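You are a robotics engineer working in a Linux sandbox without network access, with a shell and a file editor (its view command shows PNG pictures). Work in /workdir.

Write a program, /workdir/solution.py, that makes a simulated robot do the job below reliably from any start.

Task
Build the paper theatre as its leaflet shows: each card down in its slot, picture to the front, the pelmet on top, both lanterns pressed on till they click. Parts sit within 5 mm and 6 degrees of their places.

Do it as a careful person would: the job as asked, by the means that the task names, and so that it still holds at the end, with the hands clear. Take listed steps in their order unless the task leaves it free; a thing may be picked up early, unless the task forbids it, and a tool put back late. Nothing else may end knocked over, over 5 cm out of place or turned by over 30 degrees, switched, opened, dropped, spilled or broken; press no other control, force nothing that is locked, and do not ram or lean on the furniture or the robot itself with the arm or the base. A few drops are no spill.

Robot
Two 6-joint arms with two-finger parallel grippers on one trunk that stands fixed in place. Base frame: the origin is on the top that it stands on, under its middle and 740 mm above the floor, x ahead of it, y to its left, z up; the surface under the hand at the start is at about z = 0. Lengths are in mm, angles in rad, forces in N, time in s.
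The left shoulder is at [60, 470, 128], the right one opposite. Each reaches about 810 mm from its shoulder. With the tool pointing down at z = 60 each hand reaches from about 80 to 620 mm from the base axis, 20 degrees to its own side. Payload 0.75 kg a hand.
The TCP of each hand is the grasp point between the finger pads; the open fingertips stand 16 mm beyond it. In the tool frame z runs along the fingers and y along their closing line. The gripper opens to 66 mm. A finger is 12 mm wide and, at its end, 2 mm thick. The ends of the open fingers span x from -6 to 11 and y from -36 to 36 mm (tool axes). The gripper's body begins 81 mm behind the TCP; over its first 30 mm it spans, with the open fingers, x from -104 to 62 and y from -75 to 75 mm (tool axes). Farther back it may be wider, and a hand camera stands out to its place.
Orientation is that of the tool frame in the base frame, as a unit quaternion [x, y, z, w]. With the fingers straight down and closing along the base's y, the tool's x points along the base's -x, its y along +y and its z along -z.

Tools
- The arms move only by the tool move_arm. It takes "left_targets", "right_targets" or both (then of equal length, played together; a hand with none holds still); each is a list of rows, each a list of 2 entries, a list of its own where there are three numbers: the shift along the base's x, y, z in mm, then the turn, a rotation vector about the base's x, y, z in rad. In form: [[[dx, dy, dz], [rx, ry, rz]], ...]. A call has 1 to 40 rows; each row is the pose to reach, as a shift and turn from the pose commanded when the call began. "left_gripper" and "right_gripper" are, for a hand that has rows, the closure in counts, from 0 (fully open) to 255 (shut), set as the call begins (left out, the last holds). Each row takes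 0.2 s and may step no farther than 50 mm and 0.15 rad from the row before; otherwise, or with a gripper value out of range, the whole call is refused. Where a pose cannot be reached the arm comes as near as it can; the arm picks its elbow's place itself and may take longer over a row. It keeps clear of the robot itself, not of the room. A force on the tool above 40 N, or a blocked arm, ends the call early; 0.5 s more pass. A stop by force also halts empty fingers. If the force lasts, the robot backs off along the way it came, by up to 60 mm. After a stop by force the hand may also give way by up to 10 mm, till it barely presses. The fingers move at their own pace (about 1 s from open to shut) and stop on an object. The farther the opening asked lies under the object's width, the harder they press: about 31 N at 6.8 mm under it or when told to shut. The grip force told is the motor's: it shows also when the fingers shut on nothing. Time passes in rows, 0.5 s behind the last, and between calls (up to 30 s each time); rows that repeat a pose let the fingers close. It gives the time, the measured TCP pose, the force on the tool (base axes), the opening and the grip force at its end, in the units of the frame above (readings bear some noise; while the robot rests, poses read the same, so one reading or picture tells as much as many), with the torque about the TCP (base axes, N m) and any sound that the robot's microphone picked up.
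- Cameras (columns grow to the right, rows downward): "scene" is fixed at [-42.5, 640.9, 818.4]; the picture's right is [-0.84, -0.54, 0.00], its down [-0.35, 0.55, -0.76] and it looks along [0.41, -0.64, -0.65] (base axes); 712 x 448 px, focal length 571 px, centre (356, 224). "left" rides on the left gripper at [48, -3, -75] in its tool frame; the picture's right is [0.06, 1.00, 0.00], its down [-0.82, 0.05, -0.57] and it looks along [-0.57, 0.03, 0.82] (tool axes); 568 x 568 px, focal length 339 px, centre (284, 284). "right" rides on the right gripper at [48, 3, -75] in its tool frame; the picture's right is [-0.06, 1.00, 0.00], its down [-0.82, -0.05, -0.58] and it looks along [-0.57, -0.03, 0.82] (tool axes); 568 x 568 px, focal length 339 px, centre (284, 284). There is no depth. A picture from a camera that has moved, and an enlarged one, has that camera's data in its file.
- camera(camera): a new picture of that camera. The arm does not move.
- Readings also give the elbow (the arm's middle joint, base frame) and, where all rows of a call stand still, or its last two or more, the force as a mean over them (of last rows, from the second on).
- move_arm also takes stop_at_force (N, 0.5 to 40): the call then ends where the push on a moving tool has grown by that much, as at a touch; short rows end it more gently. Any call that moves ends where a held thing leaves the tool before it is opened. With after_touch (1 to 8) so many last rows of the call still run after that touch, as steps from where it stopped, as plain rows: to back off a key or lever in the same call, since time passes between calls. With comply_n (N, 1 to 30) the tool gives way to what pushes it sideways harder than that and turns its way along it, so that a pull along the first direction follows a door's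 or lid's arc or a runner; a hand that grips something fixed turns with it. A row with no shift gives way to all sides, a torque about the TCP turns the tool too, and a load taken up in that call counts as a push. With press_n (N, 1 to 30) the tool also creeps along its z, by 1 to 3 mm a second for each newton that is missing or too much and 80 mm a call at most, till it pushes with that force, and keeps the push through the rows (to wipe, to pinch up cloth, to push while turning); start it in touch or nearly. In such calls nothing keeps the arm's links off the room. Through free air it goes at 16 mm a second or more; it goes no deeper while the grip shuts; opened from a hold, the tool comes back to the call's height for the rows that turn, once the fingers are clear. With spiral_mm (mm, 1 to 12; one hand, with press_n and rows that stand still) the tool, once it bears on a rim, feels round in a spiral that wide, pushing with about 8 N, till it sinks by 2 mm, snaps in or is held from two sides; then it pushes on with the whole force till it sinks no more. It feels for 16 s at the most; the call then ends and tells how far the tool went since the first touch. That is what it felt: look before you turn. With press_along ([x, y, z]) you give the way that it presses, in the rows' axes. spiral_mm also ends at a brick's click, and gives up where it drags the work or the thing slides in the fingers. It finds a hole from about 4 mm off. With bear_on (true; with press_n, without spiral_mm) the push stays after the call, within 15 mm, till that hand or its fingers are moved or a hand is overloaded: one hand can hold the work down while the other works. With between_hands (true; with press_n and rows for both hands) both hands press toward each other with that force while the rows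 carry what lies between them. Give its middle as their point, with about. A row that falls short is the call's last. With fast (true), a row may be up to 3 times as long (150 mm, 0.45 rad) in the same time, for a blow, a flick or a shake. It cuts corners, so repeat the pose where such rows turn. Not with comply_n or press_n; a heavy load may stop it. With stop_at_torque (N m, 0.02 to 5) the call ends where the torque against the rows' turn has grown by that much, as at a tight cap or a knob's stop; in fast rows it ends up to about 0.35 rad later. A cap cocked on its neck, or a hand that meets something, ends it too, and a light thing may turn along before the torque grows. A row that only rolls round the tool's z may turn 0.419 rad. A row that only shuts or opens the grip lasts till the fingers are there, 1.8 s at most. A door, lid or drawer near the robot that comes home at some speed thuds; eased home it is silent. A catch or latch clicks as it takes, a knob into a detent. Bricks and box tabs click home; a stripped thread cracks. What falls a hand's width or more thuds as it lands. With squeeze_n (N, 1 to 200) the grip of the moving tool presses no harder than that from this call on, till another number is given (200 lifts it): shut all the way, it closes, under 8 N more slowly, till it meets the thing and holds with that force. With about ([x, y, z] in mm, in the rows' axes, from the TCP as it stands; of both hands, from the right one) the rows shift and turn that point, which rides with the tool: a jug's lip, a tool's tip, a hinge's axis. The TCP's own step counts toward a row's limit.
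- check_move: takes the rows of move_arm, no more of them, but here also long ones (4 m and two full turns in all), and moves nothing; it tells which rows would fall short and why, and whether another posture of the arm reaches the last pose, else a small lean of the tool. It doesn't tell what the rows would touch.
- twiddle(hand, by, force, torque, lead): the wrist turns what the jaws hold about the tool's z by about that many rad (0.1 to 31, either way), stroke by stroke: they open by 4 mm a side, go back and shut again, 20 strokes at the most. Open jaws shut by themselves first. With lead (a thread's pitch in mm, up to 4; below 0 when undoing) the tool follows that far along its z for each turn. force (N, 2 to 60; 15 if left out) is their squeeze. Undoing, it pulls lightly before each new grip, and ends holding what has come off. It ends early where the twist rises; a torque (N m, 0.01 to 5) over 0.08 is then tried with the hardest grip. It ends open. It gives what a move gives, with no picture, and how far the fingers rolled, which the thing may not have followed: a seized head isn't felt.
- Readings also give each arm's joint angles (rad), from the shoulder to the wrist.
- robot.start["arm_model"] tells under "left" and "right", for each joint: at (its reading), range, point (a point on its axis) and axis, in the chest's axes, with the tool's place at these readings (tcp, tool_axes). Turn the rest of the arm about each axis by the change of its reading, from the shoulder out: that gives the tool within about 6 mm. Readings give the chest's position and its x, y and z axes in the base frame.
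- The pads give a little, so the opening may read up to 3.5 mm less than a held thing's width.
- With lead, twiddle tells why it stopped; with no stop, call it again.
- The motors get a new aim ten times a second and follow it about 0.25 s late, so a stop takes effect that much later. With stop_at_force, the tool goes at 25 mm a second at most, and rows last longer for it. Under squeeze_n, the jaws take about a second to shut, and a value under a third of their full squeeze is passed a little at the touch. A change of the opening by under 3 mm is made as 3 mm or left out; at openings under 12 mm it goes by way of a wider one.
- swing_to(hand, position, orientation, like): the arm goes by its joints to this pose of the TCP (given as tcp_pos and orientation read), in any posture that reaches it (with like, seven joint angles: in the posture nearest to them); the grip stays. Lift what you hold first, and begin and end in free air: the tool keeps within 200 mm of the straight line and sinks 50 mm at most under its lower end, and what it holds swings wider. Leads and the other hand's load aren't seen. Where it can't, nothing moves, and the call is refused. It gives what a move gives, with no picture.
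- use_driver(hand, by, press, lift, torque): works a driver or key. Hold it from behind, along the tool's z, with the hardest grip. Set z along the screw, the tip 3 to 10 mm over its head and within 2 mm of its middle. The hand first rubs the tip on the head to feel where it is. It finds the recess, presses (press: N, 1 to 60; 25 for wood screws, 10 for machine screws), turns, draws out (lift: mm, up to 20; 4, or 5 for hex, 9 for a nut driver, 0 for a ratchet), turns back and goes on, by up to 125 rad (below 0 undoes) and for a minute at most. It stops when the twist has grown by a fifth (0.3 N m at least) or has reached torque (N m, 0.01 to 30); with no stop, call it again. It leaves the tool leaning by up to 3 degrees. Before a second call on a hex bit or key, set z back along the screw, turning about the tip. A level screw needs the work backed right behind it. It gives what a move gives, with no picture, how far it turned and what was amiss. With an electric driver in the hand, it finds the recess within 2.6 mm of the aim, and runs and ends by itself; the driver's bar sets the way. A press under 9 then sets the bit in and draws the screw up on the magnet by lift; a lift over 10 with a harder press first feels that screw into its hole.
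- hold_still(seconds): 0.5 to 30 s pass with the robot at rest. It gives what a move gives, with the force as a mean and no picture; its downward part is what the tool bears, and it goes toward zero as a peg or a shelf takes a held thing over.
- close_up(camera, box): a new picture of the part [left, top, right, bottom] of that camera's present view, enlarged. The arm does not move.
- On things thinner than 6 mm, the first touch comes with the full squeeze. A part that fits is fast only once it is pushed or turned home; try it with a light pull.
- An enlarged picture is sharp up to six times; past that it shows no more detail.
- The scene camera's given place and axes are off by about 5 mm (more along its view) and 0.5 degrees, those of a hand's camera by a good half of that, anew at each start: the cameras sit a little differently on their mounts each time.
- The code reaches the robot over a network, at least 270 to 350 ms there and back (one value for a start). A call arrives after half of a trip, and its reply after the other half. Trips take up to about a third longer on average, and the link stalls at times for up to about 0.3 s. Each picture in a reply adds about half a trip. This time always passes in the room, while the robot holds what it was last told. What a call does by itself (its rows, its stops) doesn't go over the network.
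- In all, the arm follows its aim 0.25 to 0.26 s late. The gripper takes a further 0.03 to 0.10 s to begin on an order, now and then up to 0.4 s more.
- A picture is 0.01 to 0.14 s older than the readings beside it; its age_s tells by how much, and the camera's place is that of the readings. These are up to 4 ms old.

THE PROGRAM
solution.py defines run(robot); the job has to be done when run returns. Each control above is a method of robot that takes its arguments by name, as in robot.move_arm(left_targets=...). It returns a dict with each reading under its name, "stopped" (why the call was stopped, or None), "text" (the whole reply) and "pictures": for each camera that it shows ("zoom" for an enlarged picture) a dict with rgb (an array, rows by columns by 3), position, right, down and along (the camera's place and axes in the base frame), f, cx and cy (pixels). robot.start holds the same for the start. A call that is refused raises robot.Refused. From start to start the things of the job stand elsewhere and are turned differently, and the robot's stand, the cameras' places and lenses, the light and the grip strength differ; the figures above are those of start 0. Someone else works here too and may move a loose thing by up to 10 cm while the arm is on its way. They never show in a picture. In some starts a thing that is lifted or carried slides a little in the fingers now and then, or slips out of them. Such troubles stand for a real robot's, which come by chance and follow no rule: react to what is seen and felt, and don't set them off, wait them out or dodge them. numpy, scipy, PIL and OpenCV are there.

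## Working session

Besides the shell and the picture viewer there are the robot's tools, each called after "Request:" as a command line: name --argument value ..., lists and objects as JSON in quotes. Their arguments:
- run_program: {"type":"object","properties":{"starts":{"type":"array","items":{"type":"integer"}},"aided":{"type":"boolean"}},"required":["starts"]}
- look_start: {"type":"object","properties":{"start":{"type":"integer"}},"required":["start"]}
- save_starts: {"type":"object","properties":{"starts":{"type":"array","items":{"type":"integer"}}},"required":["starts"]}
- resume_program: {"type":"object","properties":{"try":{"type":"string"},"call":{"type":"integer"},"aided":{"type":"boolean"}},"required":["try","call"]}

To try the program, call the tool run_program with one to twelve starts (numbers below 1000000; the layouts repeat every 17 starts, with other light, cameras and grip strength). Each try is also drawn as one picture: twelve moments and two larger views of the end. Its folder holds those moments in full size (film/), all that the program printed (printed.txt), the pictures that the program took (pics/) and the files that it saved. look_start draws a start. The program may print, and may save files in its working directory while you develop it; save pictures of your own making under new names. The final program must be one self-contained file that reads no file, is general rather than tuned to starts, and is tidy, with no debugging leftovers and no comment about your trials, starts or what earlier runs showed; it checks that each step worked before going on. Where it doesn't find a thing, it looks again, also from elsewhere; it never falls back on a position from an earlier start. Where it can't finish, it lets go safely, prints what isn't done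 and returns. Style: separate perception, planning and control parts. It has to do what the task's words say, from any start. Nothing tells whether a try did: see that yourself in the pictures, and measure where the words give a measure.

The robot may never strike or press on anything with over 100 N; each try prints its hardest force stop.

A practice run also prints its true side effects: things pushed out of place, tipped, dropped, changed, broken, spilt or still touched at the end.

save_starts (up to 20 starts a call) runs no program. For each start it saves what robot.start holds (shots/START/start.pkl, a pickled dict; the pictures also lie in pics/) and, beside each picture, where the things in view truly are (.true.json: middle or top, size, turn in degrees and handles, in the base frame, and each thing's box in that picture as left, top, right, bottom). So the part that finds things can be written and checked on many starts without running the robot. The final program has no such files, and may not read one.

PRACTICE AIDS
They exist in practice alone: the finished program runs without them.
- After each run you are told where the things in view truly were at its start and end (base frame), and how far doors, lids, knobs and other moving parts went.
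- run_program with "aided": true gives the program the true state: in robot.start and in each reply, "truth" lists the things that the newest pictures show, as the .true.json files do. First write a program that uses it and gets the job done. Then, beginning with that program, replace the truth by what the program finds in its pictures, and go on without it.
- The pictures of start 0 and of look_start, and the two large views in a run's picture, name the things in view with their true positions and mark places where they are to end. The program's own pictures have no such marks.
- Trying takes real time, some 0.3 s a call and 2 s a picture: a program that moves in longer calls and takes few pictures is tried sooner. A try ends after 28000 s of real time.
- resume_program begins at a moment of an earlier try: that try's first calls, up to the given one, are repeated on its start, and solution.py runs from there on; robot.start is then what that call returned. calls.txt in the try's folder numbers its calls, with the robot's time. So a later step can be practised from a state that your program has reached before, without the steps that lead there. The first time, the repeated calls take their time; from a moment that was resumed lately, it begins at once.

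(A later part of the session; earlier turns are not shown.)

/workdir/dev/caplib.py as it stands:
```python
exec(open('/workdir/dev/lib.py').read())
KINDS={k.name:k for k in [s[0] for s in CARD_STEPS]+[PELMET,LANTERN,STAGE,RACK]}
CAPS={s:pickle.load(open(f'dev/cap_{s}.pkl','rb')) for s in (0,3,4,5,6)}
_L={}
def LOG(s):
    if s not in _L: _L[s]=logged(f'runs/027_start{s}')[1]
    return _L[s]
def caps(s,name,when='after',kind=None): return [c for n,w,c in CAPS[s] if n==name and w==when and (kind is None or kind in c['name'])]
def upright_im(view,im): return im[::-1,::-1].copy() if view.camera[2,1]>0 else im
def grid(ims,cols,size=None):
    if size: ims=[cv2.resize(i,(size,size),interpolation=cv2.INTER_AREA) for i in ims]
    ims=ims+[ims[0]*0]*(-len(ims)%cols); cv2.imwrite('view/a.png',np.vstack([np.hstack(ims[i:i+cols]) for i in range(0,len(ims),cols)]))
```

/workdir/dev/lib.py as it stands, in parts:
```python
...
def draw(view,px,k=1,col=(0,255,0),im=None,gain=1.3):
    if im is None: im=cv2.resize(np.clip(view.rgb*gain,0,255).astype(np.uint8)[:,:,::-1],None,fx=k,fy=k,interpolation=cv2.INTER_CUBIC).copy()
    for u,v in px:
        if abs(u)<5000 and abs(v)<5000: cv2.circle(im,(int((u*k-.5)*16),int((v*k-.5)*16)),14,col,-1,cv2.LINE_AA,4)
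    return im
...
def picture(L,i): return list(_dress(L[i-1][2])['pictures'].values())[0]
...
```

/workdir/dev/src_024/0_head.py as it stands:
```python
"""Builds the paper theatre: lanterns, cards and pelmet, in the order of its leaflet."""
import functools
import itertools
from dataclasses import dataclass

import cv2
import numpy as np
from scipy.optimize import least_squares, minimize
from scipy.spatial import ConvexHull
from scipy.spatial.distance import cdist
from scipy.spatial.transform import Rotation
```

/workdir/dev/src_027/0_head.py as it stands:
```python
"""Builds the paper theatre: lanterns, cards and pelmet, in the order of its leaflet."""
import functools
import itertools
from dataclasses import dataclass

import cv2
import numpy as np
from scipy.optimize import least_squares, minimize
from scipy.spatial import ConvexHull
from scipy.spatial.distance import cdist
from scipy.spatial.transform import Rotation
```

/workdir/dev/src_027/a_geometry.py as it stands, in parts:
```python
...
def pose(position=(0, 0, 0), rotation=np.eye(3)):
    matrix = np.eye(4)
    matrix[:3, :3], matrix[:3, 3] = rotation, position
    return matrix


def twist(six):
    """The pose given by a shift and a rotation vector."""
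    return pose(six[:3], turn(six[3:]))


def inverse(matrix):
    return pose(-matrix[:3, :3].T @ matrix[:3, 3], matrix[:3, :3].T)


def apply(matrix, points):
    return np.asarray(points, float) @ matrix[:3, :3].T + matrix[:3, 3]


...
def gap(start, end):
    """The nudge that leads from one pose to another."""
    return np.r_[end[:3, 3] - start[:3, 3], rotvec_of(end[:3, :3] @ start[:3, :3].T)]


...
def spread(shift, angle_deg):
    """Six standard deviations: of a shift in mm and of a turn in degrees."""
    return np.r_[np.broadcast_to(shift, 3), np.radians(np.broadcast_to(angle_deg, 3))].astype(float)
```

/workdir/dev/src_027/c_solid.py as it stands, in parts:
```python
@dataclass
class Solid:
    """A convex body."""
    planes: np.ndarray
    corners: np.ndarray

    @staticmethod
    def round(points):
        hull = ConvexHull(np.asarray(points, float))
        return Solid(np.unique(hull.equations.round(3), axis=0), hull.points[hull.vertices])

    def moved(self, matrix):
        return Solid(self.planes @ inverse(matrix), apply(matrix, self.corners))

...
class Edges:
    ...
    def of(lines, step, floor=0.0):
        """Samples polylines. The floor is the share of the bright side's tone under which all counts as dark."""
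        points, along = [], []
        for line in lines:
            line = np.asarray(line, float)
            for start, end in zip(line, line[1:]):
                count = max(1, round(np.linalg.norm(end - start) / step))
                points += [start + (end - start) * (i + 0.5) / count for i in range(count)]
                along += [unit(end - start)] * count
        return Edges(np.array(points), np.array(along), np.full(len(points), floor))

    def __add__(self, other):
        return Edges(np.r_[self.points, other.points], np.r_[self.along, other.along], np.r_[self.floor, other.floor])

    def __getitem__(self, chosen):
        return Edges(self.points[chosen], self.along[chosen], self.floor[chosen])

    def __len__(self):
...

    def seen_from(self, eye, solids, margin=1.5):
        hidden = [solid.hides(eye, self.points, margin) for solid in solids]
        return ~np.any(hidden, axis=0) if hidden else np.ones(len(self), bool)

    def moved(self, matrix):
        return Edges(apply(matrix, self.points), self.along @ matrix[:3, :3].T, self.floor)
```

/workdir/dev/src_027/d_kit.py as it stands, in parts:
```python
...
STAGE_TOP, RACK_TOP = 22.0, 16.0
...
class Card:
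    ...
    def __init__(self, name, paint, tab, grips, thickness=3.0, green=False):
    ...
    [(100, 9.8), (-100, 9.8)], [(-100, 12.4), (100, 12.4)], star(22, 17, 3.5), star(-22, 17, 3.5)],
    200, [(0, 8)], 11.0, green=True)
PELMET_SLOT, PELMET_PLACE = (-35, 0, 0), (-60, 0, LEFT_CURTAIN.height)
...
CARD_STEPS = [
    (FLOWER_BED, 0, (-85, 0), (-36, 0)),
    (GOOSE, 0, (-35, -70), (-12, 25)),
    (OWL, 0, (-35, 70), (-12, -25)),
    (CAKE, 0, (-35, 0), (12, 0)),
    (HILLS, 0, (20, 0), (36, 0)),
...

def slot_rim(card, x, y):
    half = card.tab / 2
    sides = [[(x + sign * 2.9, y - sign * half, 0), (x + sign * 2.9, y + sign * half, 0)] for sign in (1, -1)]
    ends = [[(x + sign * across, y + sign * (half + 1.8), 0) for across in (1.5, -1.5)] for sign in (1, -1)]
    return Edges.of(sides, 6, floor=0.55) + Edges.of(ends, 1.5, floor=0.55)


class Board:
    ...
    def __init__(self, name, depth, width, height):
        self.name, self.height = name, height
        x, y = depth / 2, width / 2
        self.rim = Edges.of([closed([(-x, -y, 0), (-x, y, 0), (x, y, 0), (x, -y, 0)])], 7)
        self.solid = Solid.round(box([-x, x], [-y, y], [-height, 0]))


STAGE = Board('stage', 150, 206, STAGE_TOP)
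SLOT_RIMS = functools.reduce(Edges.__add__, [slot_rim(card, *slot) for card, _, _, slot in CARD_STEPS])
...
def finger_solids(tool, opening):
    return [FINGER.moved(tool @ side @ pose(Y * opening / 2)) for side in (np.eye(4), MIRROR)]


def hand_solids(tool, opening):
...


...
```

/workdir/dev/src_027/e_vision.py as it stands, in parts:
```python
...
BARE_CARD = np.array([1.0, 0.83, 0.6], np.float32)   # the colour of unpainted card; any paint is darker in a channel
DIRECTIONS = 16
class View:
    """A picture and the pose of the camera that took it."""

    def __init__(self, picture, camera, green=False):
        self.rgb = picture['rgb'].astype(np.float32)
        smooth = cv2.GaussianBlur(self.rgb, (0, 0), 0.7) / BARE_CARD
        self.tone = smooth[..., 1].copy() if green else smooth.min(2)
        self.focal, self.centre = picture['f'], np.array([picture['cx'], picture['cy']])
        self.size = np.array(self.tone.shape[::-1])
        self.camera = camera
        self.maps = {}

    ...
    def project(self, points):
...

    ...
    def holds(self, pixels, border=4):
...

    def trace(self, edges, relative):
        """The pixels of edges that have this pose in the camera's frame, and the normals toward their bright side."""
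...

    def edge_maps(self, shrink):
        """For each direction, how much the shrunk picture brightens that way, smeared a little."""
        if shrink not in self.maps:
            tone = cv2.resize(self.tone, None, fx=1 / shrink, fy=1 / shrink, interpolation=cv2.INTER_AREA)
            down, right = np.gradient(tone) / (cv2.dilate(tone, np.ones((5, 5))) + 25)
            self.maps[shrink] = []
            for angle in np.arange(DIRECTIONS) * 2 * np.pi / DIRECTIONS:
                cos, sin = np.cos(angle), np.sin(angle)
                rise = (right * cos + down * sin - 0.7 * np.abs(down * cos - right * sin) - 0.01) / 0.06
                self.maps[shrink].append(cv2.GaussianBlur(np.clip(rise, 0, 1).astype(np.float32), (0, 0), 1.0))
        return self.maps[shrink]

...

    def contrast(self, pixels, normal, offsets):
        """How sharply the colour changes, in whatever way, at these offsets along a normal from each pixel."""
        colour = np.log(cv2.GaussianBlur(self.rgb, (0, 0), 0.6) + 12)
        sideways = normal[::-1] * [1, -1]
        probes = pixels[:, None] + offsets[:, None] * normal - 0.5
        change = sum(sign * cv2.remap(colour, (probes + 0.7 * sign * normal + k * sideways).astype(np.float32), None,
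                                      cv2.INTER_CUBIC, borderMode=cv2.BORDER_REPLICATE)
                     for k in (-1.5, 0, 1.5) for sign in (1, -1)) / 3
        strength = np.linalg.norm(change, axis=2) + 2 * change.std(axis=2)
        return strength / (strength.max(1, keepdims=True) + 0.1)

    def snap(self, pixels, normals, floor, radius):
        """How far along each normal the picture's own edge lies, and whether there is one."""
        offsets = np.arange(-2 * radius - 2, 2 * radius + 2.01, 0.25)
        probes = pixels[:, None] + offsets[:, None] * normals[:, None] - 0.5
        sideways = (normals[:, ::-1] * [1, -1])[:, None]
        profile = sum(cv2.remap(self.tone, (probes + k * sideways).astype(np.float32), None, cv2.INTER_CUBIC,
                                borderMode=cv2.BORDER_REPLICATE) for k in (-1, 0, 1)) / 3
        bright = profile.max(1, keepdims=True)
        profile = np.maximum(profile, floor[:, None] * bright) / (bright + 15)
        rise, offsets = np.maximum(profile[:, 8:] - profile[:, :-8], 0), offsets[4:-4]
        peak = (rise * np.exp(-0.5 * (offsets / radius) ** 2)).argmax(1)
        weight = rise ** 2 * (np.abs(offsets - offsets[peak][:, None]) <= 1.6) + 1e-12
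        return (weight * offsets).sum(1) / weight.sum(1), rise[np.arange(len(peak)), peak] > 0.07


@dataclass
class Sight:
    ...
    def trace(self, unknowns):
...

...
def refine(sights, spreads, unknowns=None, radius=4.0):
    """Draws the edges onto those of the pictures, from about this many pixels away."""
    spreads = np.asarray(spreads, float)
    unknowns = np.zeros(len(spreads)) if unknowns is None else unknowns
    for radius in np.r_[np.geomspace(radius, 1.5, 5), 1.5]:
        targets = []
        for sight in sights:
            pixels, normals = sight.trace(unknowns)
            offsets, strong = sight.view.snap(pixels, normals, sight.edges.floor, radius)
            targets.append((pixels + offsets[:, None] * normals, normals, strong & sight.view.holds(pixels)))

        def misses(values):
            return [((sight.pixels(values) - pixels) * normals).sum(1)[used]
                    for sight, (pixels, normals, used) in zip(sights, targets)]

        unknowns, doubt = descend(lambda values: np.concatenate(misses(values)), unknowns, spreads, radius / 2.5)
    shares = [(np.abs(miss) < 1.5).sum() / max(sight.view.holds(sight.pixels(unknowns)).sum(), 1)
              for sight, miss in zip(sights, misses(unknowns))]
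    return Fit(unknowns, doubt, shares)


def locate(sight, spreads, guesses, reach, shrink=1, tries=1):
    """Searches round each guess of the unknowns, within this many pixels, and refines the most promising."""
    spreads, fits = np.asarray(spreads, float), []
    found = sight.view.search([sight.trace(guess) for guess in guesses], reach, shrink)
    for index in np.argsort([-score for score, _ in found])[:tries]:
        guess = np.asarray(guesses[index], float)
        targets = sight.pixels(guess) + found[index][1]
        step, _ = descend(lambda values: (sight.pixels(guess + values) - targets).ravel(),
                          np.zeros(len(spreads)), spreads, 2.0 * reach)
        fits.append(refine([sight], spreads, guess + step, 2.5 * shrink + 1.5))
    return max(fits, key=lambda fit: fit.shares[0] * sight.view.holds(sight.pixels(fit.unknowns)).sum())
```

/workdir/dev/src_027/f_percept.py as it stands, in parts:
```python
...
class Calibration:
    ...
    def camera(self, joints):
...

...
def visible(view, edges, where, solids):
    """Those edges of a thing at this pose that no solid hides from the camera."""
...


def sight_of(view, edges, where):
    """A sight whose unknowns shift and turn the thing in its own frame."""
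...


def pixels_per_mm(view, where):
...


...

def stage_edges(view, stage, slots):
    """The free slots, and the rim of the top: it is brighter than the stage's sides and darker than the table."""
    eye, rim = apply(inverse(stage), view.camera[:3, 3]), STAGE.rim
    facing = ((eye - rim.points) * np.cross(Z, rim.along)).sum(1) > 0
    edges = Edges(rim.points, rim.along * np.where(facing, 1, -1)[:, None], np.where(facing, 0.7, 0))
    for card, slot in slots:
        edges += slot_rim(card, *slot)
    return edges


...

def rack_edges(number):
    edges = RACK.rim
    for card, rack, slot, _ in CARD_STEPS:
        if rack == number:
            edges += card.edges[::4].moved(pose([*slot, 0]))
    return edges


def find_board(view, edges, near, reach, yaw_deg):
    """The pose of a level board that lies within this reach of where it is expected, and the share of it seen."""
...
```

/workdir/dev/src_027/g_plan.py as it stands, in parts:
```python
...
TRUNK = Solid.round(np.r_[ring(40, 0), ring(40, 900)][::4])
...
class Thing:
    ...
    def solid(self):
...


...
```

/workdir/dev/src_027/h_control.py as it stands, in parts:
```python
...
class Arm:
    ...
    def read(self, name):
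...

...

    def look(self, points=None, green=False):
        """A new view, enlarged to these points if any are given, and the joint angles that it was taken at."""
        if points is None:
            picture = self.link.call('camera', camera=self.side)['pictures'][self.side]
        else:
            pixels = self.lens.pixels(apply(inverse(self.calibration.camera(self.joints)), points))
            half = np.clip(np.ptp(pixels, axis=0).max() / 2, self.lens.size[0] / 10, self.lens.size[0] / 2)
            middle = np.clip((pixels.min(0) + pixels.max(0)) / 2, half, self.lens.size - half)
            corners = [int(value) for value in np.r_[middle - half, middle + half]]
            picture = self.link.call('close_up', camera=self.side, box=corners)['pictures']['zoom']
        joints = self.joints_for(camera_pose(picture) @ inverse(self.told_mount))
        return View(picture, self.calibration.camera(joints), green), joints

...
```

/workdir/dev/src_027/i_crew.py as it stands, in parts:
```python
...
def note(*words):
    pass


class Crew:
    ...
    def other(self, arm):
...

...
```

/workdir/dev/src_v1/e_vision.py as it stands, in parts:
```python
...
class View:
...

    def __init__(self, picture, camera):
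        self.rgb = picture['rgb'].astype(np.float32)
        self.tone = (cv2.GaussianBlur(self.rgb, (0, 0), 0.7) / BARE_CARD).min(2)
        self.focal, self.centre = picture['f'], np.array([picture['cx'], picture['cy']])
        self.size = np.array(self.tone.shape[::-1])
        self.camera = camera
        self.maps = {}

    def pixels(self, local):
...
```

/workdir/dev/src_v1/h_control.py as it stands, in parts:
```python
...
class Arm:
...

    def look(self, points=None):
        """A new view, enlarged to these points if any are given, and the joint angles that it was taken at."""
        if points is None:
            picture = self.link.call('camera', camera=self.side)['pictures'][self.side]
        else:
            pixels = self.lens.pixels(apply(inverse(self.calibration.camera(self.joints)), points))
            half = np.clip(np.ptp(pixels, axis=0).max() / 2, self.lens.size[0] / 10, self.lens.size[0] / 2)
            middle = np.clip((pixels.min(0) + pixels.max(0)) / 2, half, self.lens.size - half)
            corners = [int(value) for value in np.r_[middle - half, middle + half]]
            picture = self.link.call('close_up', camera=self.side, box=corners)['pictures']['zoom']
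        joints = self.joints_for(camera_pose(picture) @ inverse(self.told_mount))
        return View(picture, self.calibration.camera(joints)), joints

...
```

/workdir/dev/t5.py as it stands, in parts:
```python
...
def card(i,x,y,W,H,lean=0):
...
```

```bash
cd /workdir && python3 - <<'EOF'
import re
def sub(f,a,b,n=1):
    s=open(f).read(); assert s.count(a)>=1,(f,a); open(f,'w').write(s.replace(a,b) if n==0 else s.replace(a,b,n))
f='src/c_solid.py'
sub(f,'''@dataclass
class Edges:
    """Points on edges, with the edges' directions. Seen from outside, the darker side lies to the left."""
    points: np.ndarray
    along: np.ndarray
    floor: np.ndarray

    @staticmethod
    def of(lines, step, floor=0.0):''','''PAINT, GREEN, HUE = range(3)    # the tones of a picture: its darkest channel, its green, and green against red


@dataclass
class Edges:
    """Points on edges, with the edges' directions. Seen from outside, the side that is darker in the edge's tone
    lies to the left."""
    points: np.ndarray
    along: np.ndarray
    floor: np.ndarray
    tone: np.ndarray

    @staticmethod
    def of(lines, step, floor=0.0, tone=PAINT):''')
sub(f,'''        return Edges(np.array(points), np.array(along), np.full(len(points), floor))

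    def __add__(self, other):
        return Edges(np.r_[self.points, other.points], np.r_[self.along, other.along], np.r_[self.floor, other.floor])

    def __getitem__(self, chosen):
        return Edges(self.points[chosen], self.along[chosen], self.floor[chosen])
''','''        return Edges(np.array(points), np.array(along), np.full(len(points), floor), np.full(len(points), tone))

    def __add__(self, other):
        return Edges(*map(np.concatenate, zip(vars(self).values(), vars(other).values())))

    def __getitem__(self, chosen):
        return Edges(*(column[chosen] for column in vars(self).values()))
''')
sub(f,"self.along @ matrix[:3, :3].T, self.floor)","self.along @ matrix[:3, :3].T, self.floor, self.tone)")
sub(f,"margin=1.5):","margin=1.0):")
f='src/e_vision.py'
sub(f,'''    def __init__(self, picture, camera, green=False):
        self.rgb = picture['rgb'].astype(np.float32)
        smooth = cv2.GaussianBlur(self.rgb, (0, 0), 0.7) / BARE_CARD
        self.tone = smooth[..., 1].copy() if green else smooth.min(2)
        self.focal, self.centre = picture['f'], np.array([picture['cx'], picture['cy']])
        self.size = np.array(self.tone.shape[::-1])
''','''    def __init__(self, picture, camera):
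        self.rgb = picture['rgb'].astype(np.float32)
        smooth = cv2.GaussianBlur(self.rgb, (0, 0), 0.7)
        hue = np.clip((smooth[..., 1] + 3) / (smooth[..., 0] + 3), 0.5, 1) ** 3
        self.tones = np.dstack([(smooth / BARE_CARD).min(2), smooth[..., 1], 250 * hue])
        self.focal, self.centre = picture['f'], np.array([picture['cx'], picture['cy']])
        self.size = np.array(self.rgb.shape[1::-1])
''')
s=open(f).read()
a=s.index('    def edge_maps('); b=s.index('    def contrast(')
s=s[:a]+'''    def edge_maps(self, tone, shrink):
        """For each direction, how much the shrunk picture brightens that way, smeared a little."""
        if (tone, shrink) not in self.maps:
            small = cv2.resize(self.tones[..., tone], None, fx=1 / shrink, fy=1 / shrink, interpolation=cv2.INTER_AREA)
            down, right = np.gradient(small) / (cv2.dilate(small, np.ones((5, 5))) + 25)
            maps = self.maps[tone, shrink] = []
            for angle in np.arange(DIRECTIONS) * 2 * np.pi / DIRECTIONS:
                cos, sin = np.cos(angle), np.sin(angle)
                rise = (right * cos + down * sin - 0.7 * np.abs(down * cos - right * sin) - 0.01) / 0.06
                maps.append(cv2.GaussianBlur(np.clip(rise, 0, 1).astype(np.float32), (0, 0), 1.0))
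        return self.maps[tone, shrink]

    def search(self, outlines, tones, reach, shrink=1):
        """Slides each traced outline over the picture. Gives for each its best score and shift."""
        reach = int(np.ceil(reach / shrink))
        side = 2 * reach + 1
        maps = {tone: [np.pad(edge_map, side) for edge_map in self.edge_maps(tone, shrink)] for tone in set(tones)}
        found = []
        for pixels, normals in outlines:
            inside = self.holds(pixels, (1 - reach) * shrink)
            corners = np.floor(pixels[inside] / shrink).astype(int) + side - reach
            turns = np.round(np.arctan2(*normals[inside].T[::-1]) * DIRECTIONS / (2 * np.pi)).astype(int)
            scores = np.zeros((side, side), np.float32)
            for (column, row), tone, direction in zip(corners, tones[inside], turns % DIRECTIONS):
                scores += maps[tone][direction][row:row + side, column:column + side]
            row, column = np.unravel_index(scores.argmax(), scores.shape)
            found.append((scores[row, column] / max(len(pixels), 1), (np.array([column, row]) - reach) * shrink))
        return found

'''+s[b:]
open(f,'w').write(s)
sub(f,"def snap(self, pixels, normals, floor, radius):","def snap(self, edges, pixels, normals, radius):")
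sub(f,'''        profile = sum(cv2.remap(self.tone, (probes + k * sideways).astype(np.float32), None, cv2.INTER_CUBIC,
                                borderMode=cv2.BORDER_REPLICATE) for k in (-1, 0, 1)) / 3
''','''        profile = sum(cv2.remap(self.tones, (probes + k * sideways).astype(np.float32), None, cv2.INTER_CUBIC,
                                borderMode=cv2.BORDER_REPLICATE) for k in (-1, 0, 1))[np.arange(len(edges)), :, edges.tone] / 3
''')
sub(f,"np.maximum(profile, floor[:, None] * bright)","np.maximum(profile, edges.floor[:, None] * bright)")
sub(f,"sight.view.snap(pixels, normals, sight.edges.floor, radius)","sight.view.snap(sight.edges, pixels, normals, radius)")
sub(f,"for guess in guesses], reach, shrink)","for guess in guesses], sight.edges.tone, reach, shrink)")
f='src/h_control.py'
sub(f,"def look(self, points=None, green=False):","def look(self, points=None):")
sub(f,"self.calibration.camera(joints), green), joints","self.calibration.camera(joints)), joints")
f='src/d_kit.py'
sub(f,'''def slot_rim(card, x, y):
    half = card.tab / 2
    sides = [[(x + sign * 2.9, y - sign * half, 0), (x + sign * 2.9, y + sign * half, 0)] for sign in (1, -1)]
    ends = [[(x + sign * across, y + sign * (half + 1.8), 0) for across in (1.5, -1.5)] for sign in (1, -1)]
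    return Edges.of(sides, 6, floor=0.55) + Edges.of(ends, 1.5, floor=0.55)
''','''def slot_rim(card, x, y):
    half = card.tab / 2
    sides = [[(x + sign * 2.9, y - sign * half, 0), (x + sign * 2.9, y + sign * half, 0)] for sign in (1, -1)]
    ends = [[(x + sign * across, y + sign * (half + 1.8), 0) for across in (1.5, -1.5)] for sign in (1, -1)]
    return Edges.of(sides, min(6, card.tab / 6), floor=0.55) + Edges.of(ends, 1.5, floor=0.55)
''')
f='src/f_percept.py'
s=open(f).read()
a=s.index('def stage_edges('); b=s.index('def rack_edges(')
s=s[:a]+'''def stage_edges(eye):
    """The stage's edges as they show from a point in its frame. It is redder than the table, in shadow too,
    and its top is brighter than its sides."""
    rim = STAGE.rim
    facing = ((eye - rim.points) * np.cross(Z, rim.along)).sum(1) > 0
    near, far = rim[facing], rim[~facing]
    outline = far + near.moved(pose(-Z * STAGE_TOP))
    return (SLOT_RIMS + Edges(near.points, near.along, near.floor + 0.7, near.tone)
            + Edges(outline.points, -outline.along, outline.floor + 0.7, np.full(len(outline), HUE)))


def find_stage(view, near, solids, reach, yaw_deg):
    """The stage's pose as this camera has it, or None."""
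    edges = visible(view, stage_edges(apply(inverse(near), view.camera[:3, 3])), near, solids)
    edges = edges[view.holds(view.project(apply(near, edges.points)), -reach * pixels_per_mm(view, near))]
    if len(edges) < 20:
        return None
    found, share = find_board(view, edges, near, reach, yaw_deg)
    note('  stage', gap(near, found) * [1, 1, 1, 57, 57, 57], share, len(edges))
    return found if share > 0.5 else None


'''+s[b:]
open(f,'w').write(s)
EOF
cat > /tmp/b.py <<'EOF'
exec(open('/workdir/dev/caplib.py').read())
# rim offsets, with the pose from the free slots alone
def hiders(c,own):
    h=[KINDS[n].solid.moved(p) for n,p,on in c['things'] if n!='stage']+[KINDS[c['name']].solid.moved(c['tool']@c['hold']),TRUNK]
    return h+(finger_solids(c['tool'],c['opening']) if own else finger_solids(c['vtool'],c['vopening'])+hand_solids(c['tool'],c['opening']))
acc={}
for s in CAPS:
  for fn,cam,key in (('confirm_stage','cam','stage'),('see_stage','vcam','world_stage')):
    for c in caps(s,fn):
        if sum(c['placed'])>4: continue
        v=View(picture(LOG(s),c['call']),c[cam]); near=c[key]; hid=hiders(c,cam=='cam')
        free=functools.reduce(Edges.__add__,[slot_rim(st[0],*st[3]) for st,p in zip(CARD_STEPS,c['placed']) if not p])
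        e=visible(v,free,near,hid); e=e[v.holds(v.project(apply(near,e.points)))]
        if len(e)<60: continue
        fit=refine([sight_of(v,e,near)],spread(3,.5),radius=5); T=near@twist(fit.unknowns)
        if fit.shares[0]<.8: continue
        e=visible(v,stage_edges(apply(inverse(T),v.camera[:3,3])),T,hid); rel=inverse(v.camera)@T
        px,nm=v.trace(e,rel); off,strong=v.snap(e,px,nm,2.0); ok=v.holds(px)
        taken=np.zeros(len(e),bool)
        for st,p in zip(CARD_STEPS,c['placed']):
            if p: taken|=(abs(e.points[:,0]-st[3][0])<4)&(abs(e.points[:,1]-st[3][1])<st[0].tab/2+3)
        P=e.points
        for name,m in dict(front=P[:,0]<-74.9,back=P[:,0]>74.9,left=P[:,1]>102.9,right=P[:,1]<-102.9,takenfront=taken&(e.along[:,1]<-.9),takenback=taken&(e.along[:,1]>.9)).items():
            for sub_,mm in (('top hue',(e.tone==HUE)&(P[:,2]>-1)),('bottom',P[:,2]<-1),('top paint',(e.tone==PAINT))):
                k=m&mm&ok
                if k.sum()>3: acc.setdefault((cam,name,sub_),[]).append((np.median(off[k&strong]) if (k&strong).any() else 9,(strong&(abs(off)<1.5))[k].mean(),np.median(off[k&strong])/pixels_per_mm(v,T) if (k&strong).any() else 9))
for k in sorted(acc): a=np.array(acc[k]); print(k,len(a),'px med %.2f sd %.2f  share %.2f  mm %.2f'%(np.median(a[:,0]),1.48*np.median(abs(a[:,0]-np.median(a[:,0]))),a[:,1].mean(),np.median(a[:,2])))
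EOF
sed -i 's/, 11.0, green=True)/, 11.0)/' src/d_kit.py; python3 /tmp/b.py
```

```text
('cam', 'back', 'top hue') 30 px med 0.10 sd 0.13  share 0.99  mm 0.05
('cam', 'front', 'top hue') 45 px med 0.14 sd 0.63  share 0.93  mm 0.06
('cam', 'left', 'bottom') 1 px med 0.35 sd 0.00  share 0.94  mm 0.20
('cam', 'left', 'top hue') 16 px med 2.75 sd 3.54  share 0.01  mm 1.30
('cam', 'left', 'top paint') 1 px med -0.01 sd 0.00  share 0.80  mm -0.00
('cam', 'right', 'top hue') 4 px med 2.20 sd 0.26  share 0.28  mm 0.85
('cam', 'takenback', 'top paint') 3 px med 0.39 sd 0.00  share 1.00  mm 0.16
('cam', 'takenfront', 'top paint') 1 px med 0.13 sd 0.00  share 1.00  mm 0.06
('vcam', 'back', 'top hue') 47 px med 0.22 sd 0.12  share 0.98  mm 0.22
('vcam', 'front', 'bottom') 47 px med 0.67 sd 0.23  share 1.00  mm 0.68
('vcam', 'front', 'top paint') 47 px med 0.71 sd 0.17  share 0.99  mm 0.77
('vcam', 'left', 'bottom') 28 px med 0.28 sd 0.21  share 0.96  mm 0.31
('vcam', 'left', 'top hue') 16 px med 0.67 sd 0.36  share 0.64  mm 0.65
('vcam', 'left', 'top paint') 28 px med 0.62 sd 0.27  share 0.89  mm 0.67
('vcam', 'right', 'bottom') 4 px med 0.96 sd 0.27  share 0.79  mm 0.80
('vcam', 'right', 'top hue') 43 px med 2.84 sd 1.27  share 0.25  mm 2.85
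('vcam', 'right', 'top paint') 4 px med -0.04 sd 0.07  share 0.88  mm -0.05
('vcam', 'takenfront', 'top paint') 23 px med -0.01 sd 0.55  share 0.70  mm -0.01
```

```bash
cd /workdir && cat >> dev/caplib.py <<'EOF'
def hiders(c,own):
    h=[KINDS[n].solid.moved(p) for n,p,on in c['things'] if n!='stage']+[KINDS[c['name']].solid.moved(c['tool']@c['hold']),TRUNK]
    return h+(finger_solids(c['tool'],c['opening']) if own else finger_solids(c['vtool'],c['vopening'])+hand_solids(c['tool'],c['opening']))
EOF
cat > /tmp/a.py <<'EOF'
exec(open('/workdir/dev/caplib.py').read())
rows=[]
for s,fn,cam,key,kind,box_ in ((3,'confirm_stage','cam','stage','goose',(100,0,420,240)),(4,'see_stage','vcam','world_stage','flower',None)):
    c=caps(s,fn,kind=kind)[0]; v=View(picture(LOG(s),c['call']),c[cam]); near=c[key]; hid=hiders(c,cam=='cam')
    free=functools.reduce(Edges.__add__,[slot_rim(st[0],*st[3]) for st,p in zip(CARD_STEPS,c['placed']) if not p])
    e=visible(v,free,near,hid); e=e[v.holds(v.project(apply(near,e.points)))]
    fit=refine([sight_of(v,e,near)],spread(3,.5),radius=5); T=near@twist(fit.unknowns)
    e=visible(v,stage_edges(apply(inverse(T),v.camera[:3,3])),T,hid); px=v.project(apply(T,e.points))
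    if box_ is None: m=px.mean(0).astype(int); box_=(m[0]-107,m[1]-80,m[0]+107,m[1]+80)
    k=4; im=draw(v,px,k,gain=1.1); v.rgb=np.dstack([v.tones[...,2]]*3); hue=draw(v,px,k,gain=1.3)
    rows.append(np.hstack([cv2.resize(i[box_[1]*k:box_[3]*k,box_[0]*k:box_[2]*k],(800,600),interpolation=cv2.INTER_AREA) for i in (im,hue)]))
cv2.imwrite('view/a.png',np.vstack(rows))
EOF
python3 /tmp/a.py
```

```text
(no output)
```

View /workdir/view/a.png

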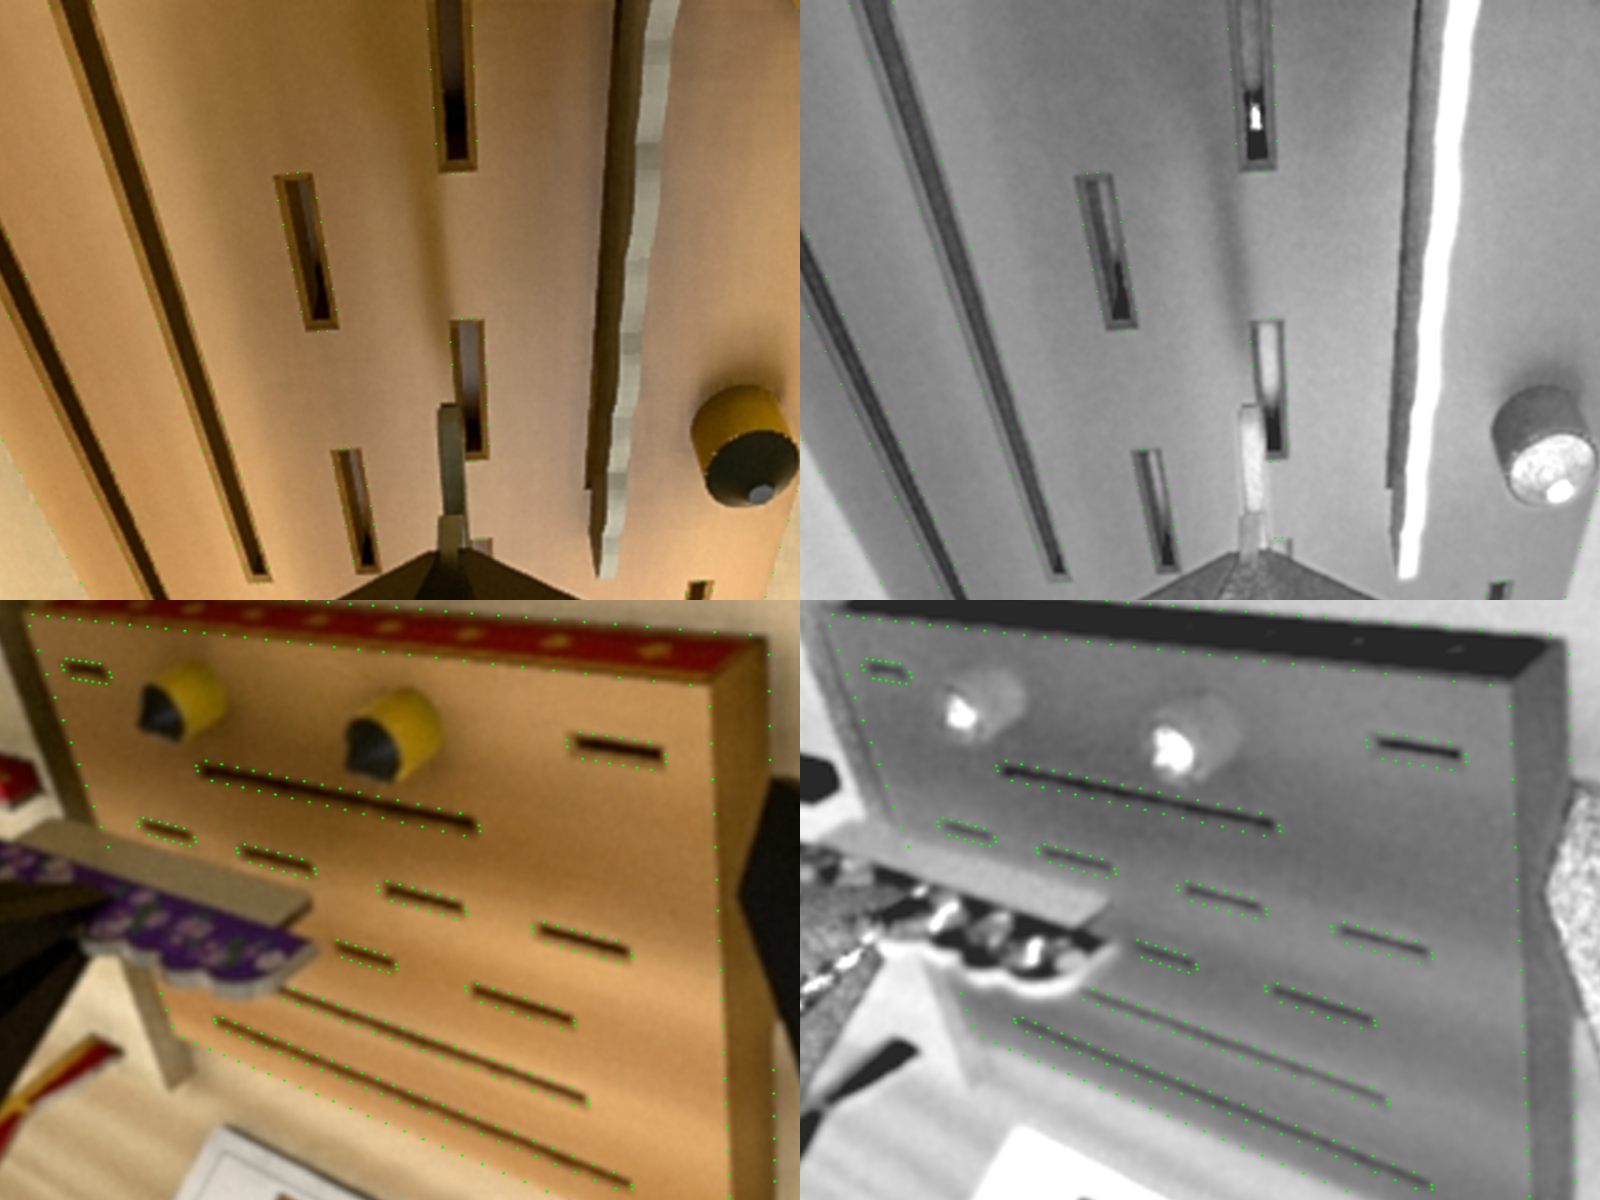

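```bash
cd /workdir && cat > dev/ed.py <<'EOF'
def sub(f,a,b,n=1):
    f='/workdir/src/'+f; s=open(f).read(); assert s.count(a)>=1,(f,a); open(f,'w').write(s.replace(a,b) if n==0 else s.replace(a,b,n))
def block(f,start,end,new):
    f='/workdir/src/'+f; s=open(f).read(); a=s.index(start); b=s.index(end,a) if end else len(s); open(f,'w').write(s[:a]+new+s[b:])
EOF
python3 - <<'EOF'
exec(open('/workdir/dev/ed.py').read())
block('f_percept.py','def stage_edges(','def rack_edges(','''def stage_edges(eye, solids):
    """The stage's edges that show from a point in its frame. Its top is brighter than its sides, and it is redder
    than the table, in shadow too, but not than whatever else may be behind it."""
    rim = STAGE.rim
    facing = ((eye - rim.points) * np.cross(Z, rim.along)).sum(1) > 0
    near, outline = rim[facing], rim[~facing] + rim[facing].moved(pose(-Z * STAGE_TOP))
    on_table = eye + (outline.points - eye) * (eye[2] + STAGE_TOP) / (eye[2] - outline.points[:, 2:])
    outline = outline[replace(outline, points=on_table).seen_from(eye, solids)]
    edges = SLOT_RIMS + replace(near, floor=near.floor + 0.7)
    return edges[edges.seen_from(eye, solids)] + replace(outline, along=-outline.along, floor=outline.floor + 0.7,
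                                                         tone=np.full(len(outline), HUE))


def find_stage(view, near, solids, reach):
    """The stage's pose as this camera has it, or None."""
    to_stage = inverse(near)
    edges = stage_edges(apply(to_stage, view.camera[:3, 3]), [solid.moved(to_stage) for solid in solids])
    edges = edges[view.holds(view.project(apply(near, edges.points)), -reach * pixels_per_mm(view, near) * (reach > 10))]
    if len(edges) < 20:
        return None
    found, share = find_board(view, edges, near, reach, min(reach // 2, 21))
    note('  stage', gap(near, found) * [1, 1, 1, 57, 57, 57], share, len(edges))
    return found if share > 0.5 else None


''')
sub('0_head.py','import dataclass','import dataclass, replace')
sub('c_solid.py',"return Edges(apply(matrix, self.points), self.along @ matrix[:3, :3].T, self.floor, self.tone)","return replace(self, points=apply(matrix, self.points), along=self.along @ matrix[:3, :3].T)")
block('e_vision.py','        bright = profile.max(1','\n\n@dataclass\nclass Sight','''        bright = profile.max(1, keepdims=True)
        raw, profile = profile / (bright + 15), np.maximum(profile, edges.floor[:, None] * bright) / (bright + 15)
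        rise, offsets = np.maximum(profile[:, 8:] - profile[:, :-8], 0), offsets[4:-4]
        peak = np.arange(len(edges)), (rise * np.exp(-0.5 * (offsets / radius) ** 2)).argmax(1)
        weight = rise ** 2 * (np.abs(offsets - offsets[peak[1]][:, None]) <= 1.6) + 1e-12
        cut_off = (profile - raw)[peak] / ((profile - raw + 0.01)[peak] + rise[peak])    # shifts a blurred edge
        return (weight * offsets).sum(1) / weight.sum(1) - 1.2 * cut_off, rise[peak] > 0.07
''')
EOF
sed -i 's/e=visible(v,stage_edges(apply(inverse(T),v.camera\[:3,3\])),T,hid)/e=stage_edges(apply(inverse(T),v.camera[:3,3]),[h.moved(inverse(T)) for h in hid])/; s/takenback=taken&(e.along\[:,1\]>.9)/&,freeside=~taken\&(abs(P[:,0])<70)\&(abs(e.along[:,1])>.9),freeend=~taken\&(abs(P[:,1])<100)\&(abs(e.along[:,0])>.9)/' /tmp/b.py && python3 /tmp/b.py
```

```text
('cam', 'back', 'top hue') 30 px med 0.04 sd 0.08  share 1.00  mm 0.02
('cam', 'freeend', 'top paint') 45 px med -0.18 sd 0.11  share 0.96  mm -0.08
('cam', 'freeside', 'top paint') 45 px med -0.01 sd 0.09  share 0.99  mm -0.00
('cam', 'front', 'top hue') 45 px med 0.14 sd 0.51  share 0.92  mm 0.07
('cam', 'left', 'bottom') 1 px med 0.42 sd 0.00  share 1.00  mm 0.24
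('cam', 'left', 'top hue') 7 px med 9.00 sd 0.00  share 0.03  mm 9.00
('cam', 'left', 'top paint') 1 px med -0.12 sd 0.00  share 0.75  mm -0.07
('cam', 'right', 'top hue') 1 px med 0.16 sd 0.00  share 0.67  mm 0.06
('cam', 'takenback', 'top paint') 3 px med 0.06 sd 0.05  share 1.00  mm 0.03
('cam', 'takenfront', 'top paint') 1 px med 0.04 sd 0.00  share 1.00  mm 0.02
('vcam', 'back', 'top hue') 47 px med 0.07 sd 0.12  share 0.99  mm 0.07
('vcam', 'freeend', 'top paint') 47 px med -0.10 sd 0.11  share 0.97  mm -0.12
('vcam', 'freeside', 'top paint') 47 px med -0.11 sd 0.10  share 0.95  mm -0.09
('vcam', 'front', 'bottom') 47 px med 0.43 sd 0.18  share 1.00  mm 0.43
('vcam', 'front', 'top paint') 47 px med 0.05 sd 0.20  share 1.00  mm 0.06
('vcam', 'left', 'bottom') 28 px med 0.19 sd 0.27  share 0.96  mm 0.20
('vcam', 'left', 'top hue') 14 px med 0.67 sd 0.33  share 0.73  mm 0.62
('vcam', 'left', 'top paint') 28 px med 0.08 sd 0.20  share 0.89  mm 0.09
('vcam', 'right', 'bottom') 4 px med 0.87 sd 0.27  share 0.79  mm 0.73
('vcam', 'right', 'top hue') 15 px med 0.90 sd 0.38  share 0.64  mm 0.95
('vcam', 'right', 'top paint') 4 px med -0.25 sd 0.18  share 0.88  mm -0.25
('vcam', 'takenfront', 'top paint') 21 px med -0.26 sd 0.72  share 0.71  mm -0.26
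```

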